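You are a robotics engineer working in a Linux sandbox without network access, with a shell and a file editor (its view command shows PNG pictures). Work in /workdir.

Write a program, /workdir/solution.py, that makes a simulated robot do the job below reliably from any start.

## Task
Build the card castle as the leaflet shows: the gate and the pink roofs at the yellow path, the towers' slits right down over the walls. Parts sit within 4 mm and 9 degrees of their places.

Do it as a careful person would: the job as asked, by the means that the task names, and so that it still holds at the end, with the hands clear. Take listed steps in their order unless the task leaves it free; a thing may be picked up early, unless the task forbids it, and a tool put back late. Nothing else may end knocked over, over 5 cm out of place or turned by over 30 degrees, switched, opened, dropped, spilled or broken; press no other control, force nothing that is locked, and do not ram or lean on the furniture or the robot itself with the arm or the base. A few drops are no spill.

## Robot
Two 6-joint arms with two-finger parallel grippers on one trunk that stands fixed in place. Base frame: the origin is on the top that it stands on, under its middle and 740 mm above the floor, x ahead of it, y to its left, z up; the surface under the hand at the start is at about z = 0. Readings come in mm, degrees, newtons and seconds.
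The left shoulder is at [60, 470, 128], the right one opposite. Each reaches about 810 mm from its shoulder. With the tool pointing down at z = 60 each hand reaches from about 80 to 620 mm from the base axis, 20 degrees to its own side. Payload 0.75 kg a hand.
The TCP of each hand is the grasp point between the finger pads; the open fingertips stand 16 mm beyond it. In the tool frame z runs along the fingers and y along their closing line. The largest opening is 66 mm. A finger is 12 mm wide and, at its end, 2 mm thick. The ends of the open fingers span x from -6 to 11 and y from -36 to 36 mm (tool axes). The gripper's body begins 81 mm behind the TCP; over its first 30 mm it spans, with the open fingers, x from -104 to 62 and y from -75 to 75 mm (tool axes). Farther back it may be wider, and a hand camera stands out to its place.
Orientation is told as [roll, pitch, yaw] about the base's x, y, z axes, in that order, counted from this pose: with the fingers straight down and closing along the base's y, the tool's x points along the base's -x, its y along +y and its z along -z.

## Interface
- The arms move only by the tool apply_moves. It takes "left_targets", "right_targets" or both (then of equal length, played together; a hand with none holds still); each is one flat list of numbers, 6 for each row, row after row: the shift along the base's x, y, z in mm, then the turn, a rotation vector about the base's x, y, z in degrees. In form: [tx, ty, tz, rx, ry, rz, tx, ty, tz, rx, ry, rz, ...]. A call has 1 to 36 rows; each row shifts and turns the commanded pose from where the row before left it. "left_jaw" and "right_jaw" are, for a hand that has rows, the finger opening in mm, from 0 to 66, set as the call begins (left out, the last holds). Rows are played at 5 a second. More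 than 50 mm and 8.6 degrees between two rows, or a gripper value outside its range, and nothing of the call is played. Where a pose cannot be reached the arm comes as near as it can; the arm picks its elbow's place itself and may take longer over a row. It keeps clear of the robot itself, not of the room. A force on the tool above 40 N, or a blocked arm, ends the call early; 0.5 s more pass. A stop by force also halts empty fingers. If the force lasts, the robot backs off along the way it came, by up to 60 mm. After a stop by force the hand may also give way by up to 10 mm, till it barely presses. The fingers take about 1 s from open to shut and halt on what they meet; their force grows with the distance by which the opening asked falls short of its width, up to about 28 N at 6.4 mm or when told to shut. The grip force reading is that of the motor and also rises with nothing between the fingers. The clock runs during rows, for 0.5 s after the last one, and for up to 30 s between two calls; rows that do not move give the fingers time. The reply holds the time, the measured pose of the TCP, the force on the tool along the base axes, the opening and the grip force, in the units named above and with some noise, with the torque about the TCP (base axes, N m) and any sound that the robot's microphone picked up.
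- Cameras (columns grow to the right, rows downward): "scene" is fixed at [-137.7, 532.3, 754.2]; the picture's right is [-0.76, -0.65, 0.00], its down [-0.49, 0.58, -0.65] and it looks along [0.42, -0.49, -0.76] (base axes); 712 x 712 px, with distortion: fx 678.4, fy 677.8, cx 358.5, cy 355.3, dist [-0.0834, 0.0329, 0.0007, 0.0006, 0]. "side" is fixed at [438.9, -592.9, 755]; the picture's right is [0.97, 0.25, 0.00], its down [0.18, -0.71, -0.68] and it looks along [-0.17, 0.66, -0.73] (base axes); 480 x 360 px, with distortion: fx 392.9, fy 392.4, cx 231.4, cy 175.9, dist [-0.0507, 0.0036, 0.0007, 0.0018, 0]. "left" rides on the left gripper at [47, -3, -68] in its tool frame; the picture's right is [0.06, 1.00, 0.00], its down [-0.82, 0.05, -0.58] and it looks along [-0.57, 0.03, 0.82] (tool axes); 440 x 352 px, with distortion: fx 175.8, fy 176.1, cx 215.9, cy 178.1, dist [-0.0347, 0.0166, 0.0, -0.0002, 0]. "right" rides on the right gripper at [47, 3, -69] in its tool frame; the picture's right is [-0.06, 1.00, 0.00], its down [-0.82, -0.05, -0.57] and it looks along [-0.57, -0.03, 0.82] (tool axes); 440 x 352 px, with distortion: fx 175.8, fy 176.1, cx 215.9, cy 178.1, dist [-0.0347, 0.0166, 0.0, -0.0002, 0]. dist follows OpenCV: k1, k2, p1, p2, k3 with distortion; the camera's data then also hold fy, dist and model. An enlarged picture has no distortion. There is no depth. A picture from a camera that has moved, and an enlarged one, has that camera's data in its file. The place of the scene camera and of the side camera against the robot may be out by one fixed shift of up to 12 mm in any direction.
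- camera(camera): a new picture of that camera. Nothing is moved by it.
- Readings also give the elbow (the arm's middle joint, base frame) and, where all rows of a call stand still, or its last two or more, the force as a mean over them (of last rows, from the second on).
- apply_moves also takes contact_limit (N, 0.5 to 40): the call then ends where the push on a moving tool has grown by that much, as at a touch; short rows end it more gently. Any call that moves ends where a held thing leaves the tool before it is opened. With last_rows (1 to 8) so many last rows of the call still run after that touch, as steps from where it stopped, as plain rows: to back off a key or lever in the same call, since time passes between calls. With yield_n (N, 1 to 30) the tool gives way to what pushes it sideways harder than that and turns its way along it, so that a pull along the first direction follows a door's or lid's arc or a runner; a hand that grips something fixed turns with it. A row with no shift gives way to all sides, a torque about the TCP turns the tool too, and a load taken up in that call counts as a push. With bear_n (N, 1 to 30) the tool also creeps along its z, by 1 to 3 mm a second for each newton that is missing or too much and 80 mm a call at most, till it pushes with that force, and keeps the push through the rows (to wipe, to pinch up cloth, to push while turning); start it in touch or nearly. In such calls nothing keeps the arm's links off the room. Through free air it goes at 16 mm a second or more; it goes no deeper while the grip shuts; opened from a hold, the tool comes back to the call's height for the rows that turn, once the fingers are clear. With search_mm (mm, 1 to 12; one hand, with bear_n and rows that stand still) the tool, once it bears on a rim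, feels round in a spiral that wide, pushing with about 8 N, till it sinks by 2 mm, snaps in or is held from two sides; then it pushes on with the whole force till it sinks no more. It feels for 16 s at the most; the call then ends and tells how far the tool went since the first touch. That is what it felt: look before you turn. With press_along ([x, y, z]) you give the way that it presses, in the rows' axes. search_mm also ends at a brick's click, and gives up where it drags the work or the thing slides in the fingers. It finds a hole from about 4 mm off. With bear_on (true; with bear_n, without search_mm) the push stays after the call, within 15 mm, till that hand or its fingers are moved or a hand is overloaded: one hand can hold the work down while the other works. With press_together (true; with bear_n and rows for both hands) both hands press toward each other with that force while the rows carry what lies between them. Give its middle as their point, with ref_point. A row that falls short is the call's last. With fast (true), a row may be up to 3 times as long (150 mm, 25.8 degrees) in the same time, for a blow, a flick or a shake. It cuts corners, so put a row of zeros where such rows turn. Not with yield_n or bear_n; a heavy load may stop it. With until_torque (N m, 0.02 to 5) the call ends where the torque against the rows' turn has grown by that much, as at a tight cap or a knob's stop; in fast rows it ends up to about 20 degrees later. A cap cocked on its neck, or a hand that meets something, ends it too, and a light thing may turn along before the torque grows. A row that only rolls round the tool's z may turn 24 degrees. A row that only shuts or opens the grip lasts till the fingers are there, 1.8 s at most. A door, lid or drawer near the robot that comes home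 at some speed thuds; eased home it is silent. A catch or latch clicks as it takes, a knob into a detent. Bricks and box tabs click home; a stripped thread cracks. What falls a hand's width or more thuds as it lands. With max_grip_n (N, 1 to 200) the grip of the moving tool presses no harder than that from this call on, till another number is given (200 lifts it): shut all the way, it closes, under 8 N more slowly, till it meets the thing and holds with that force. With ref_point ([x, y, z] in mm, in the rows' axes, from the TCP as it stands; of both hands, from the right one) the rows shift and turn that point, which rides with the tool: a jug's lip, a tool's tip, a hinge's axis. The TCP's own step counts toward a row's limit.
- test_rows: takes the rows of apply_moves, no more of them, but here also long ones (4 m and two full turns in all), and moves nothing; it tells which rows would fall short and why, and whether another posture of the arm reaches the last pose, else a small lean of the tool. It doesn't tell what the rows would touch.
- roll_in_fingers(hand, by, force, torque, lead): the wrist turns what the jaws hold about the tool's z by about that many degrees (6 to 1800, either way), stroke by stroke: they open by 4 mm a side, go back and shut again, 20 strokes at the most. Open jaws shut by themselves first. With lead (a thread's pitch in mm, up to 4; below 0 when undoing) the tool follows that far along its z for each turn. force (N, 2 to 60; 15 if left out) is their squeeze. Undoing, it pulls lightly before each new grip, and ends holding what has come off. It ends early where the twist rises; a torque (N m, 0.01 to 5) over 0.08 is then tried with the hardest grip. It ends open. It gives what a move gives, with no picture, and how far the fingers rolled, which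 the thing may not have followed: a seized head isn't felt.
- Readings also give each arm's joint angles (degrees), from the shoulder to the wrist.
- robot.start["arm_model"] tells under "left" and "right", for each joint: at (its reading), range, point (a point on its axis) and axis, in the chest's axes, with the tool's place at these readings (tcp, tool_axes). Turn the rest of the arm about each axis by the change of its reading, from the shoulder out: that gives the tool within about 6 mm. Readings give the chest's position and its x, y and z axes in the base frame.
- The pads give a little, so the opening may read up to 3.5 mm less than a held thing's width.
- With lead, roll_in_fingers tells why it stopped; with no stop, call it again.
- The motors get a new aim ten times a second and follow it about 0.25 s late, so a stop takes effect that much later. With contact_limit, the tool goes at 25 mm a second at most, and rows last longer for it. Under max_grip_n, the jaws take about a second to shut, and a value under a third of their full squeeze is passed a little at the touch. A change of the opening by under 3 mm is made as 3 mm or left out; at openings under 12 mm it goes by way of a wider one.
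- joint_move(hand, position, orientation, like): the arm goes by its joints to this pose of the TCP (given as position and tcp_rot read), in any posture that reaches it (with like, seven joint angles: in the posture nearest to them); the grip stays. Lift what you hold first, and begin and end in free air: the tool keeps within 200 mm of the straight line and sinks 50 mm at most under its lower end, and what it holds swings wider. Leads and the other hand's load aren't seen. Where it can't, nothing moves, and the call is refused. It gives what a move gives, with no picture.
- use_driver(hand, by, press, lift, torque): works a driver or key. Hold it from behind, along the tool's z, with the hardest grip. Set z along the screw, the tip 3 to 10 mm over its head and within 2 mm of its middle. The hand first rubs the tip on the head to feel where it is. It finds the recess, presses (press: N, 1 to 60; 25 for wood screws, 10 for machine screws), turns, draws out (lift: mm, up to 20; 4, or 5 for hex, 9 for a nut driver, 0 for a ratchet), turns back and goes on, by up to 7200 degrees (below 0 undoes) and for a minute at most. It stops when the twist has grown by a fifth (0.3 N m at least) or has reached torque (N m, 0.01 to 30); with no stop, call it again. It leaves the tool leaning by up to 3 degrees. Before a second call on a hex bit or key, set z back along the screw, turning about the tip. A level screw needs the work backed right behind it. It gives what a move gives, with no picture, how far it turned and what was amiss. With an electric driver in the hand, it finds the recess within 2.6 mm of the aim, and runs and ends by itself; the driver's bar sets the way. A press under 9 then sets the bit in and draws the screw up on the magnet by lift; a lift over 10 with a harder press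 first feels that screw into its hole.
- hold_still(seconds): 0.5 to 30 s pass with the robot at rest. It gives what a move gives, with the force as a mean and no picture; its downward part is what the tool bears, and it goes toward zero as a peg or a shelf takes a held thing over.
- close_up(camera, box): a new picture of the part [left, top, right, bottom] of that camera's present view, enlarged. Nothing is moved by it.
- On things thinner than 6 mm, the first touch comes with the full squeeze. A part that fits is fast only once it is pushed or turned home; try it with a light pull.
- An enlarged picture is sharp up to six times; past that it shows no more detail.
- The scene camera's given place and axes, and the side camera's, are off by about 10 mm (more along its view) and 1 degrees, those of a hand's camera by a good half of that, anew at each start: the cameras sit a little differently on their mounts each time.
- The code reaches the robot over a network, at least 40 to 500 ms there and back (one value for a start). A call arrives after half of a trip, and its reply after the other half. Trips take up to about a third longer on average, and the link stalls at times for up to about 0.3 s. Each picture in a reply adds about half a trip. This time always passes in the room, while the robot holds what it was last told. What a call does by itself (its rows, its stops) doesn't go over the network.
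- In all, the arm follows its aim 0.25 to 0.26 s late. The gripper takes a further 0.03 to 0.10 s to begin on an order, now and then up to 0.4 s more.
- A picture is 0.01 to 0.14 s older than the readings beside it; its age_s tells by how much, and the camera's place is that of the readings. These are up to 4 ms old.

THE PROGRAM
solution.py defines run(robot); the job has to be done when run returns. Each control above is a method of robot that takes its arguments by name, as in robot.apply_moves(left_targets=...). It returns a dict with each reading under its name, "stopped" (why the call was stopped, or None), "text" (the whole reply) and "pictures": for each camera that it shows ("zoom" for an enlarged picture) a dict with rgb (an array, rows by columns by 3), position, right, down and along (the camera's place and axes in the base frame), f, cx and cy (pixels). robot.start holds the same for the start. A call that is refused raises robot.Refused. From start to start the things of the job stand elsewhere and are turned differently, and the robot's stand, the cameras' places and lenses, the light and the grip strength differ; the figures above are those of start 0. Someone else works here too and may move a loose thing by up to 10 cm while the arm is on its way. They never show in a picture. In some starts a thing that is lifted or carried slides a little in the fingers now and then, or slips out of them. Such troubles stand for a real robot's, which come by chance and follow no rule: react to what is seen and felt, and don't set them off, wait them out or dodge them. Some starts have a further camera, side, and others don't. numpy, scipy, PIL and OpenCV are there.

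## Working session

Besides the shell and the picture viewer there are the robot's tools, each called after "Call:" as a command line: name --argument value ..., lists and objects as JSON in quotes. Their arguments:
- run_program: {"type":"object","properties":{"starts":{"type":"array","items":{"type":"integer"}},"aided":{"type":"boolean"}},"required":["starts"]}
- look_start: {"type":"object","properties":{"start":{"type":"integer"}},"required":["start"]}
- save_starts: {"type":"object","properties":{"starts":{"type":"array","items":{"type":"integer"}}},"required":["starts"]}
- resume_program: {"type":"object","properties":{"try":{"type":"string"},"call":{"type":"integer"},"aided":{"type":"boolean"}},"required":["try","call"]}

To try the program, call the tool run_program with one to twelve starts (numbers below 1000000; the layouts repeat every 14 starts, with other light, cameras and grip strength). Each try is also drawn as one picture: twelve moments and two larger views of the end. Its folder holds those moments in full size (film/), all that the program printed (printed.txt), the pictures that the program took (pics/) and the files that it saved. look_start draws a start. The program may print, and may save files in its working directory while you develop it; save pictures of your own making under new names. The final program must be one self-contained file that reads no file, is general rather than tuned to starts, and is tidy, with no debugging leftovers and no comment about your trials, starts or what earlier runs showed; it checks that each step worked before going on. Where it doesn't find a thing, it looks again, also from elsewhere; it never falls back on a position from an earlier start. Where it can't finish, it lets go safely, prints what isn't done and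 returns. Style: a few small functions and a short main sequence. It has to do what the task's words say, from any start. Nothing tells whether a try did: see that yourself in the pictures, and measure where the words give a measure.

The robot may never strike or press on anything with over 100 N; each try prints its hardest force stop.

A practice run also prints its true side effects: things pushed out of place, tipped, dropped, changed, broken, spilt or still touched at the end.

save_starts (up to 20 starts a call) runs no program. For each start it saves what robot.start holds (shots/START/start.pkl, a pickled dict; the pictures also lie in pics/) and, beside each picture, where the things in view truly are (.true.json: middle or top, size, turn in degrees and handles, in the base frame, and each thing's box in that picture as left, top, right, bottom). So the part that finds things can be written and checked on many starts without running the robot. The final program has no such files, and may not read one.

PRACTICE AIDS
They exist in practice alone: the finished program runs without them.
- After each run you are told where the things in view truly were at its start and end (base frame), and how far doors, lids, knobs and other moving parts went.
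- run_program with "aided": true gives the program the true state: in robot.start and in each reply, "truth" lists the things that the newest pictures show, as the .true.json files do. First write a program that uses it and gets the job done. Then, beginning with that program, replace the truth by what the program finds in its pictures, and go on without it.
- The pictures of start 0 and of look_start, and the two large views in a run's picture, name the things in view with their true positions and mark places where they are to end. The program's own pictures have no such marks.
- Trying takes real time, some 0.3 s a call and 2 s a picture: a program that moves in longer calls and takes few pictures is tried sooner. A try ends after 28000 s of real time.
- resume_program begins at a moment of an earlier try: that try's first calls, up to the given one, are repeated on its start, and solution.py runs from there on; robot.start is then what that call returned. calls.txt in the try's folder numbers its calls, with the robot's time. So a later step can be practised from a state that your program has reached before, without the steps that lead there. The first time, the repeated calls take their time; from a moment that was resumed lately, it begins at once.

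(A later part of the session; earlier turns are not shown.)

View /tmp/m244_final.png

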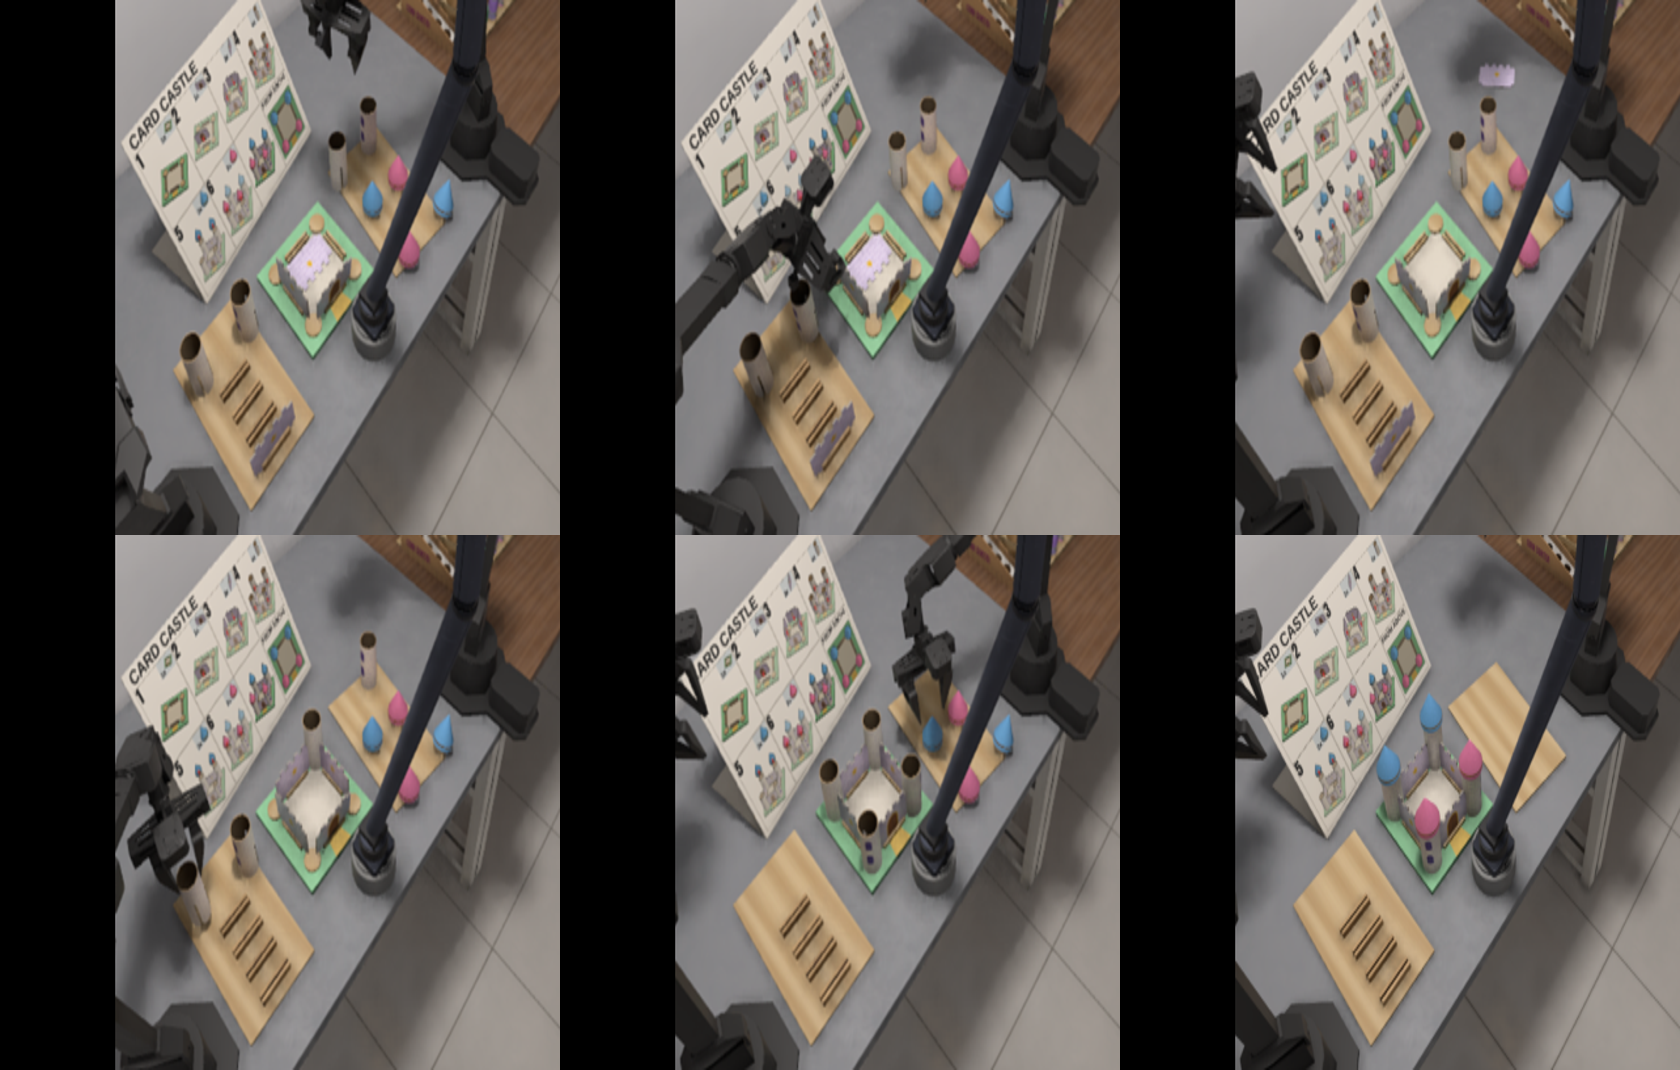

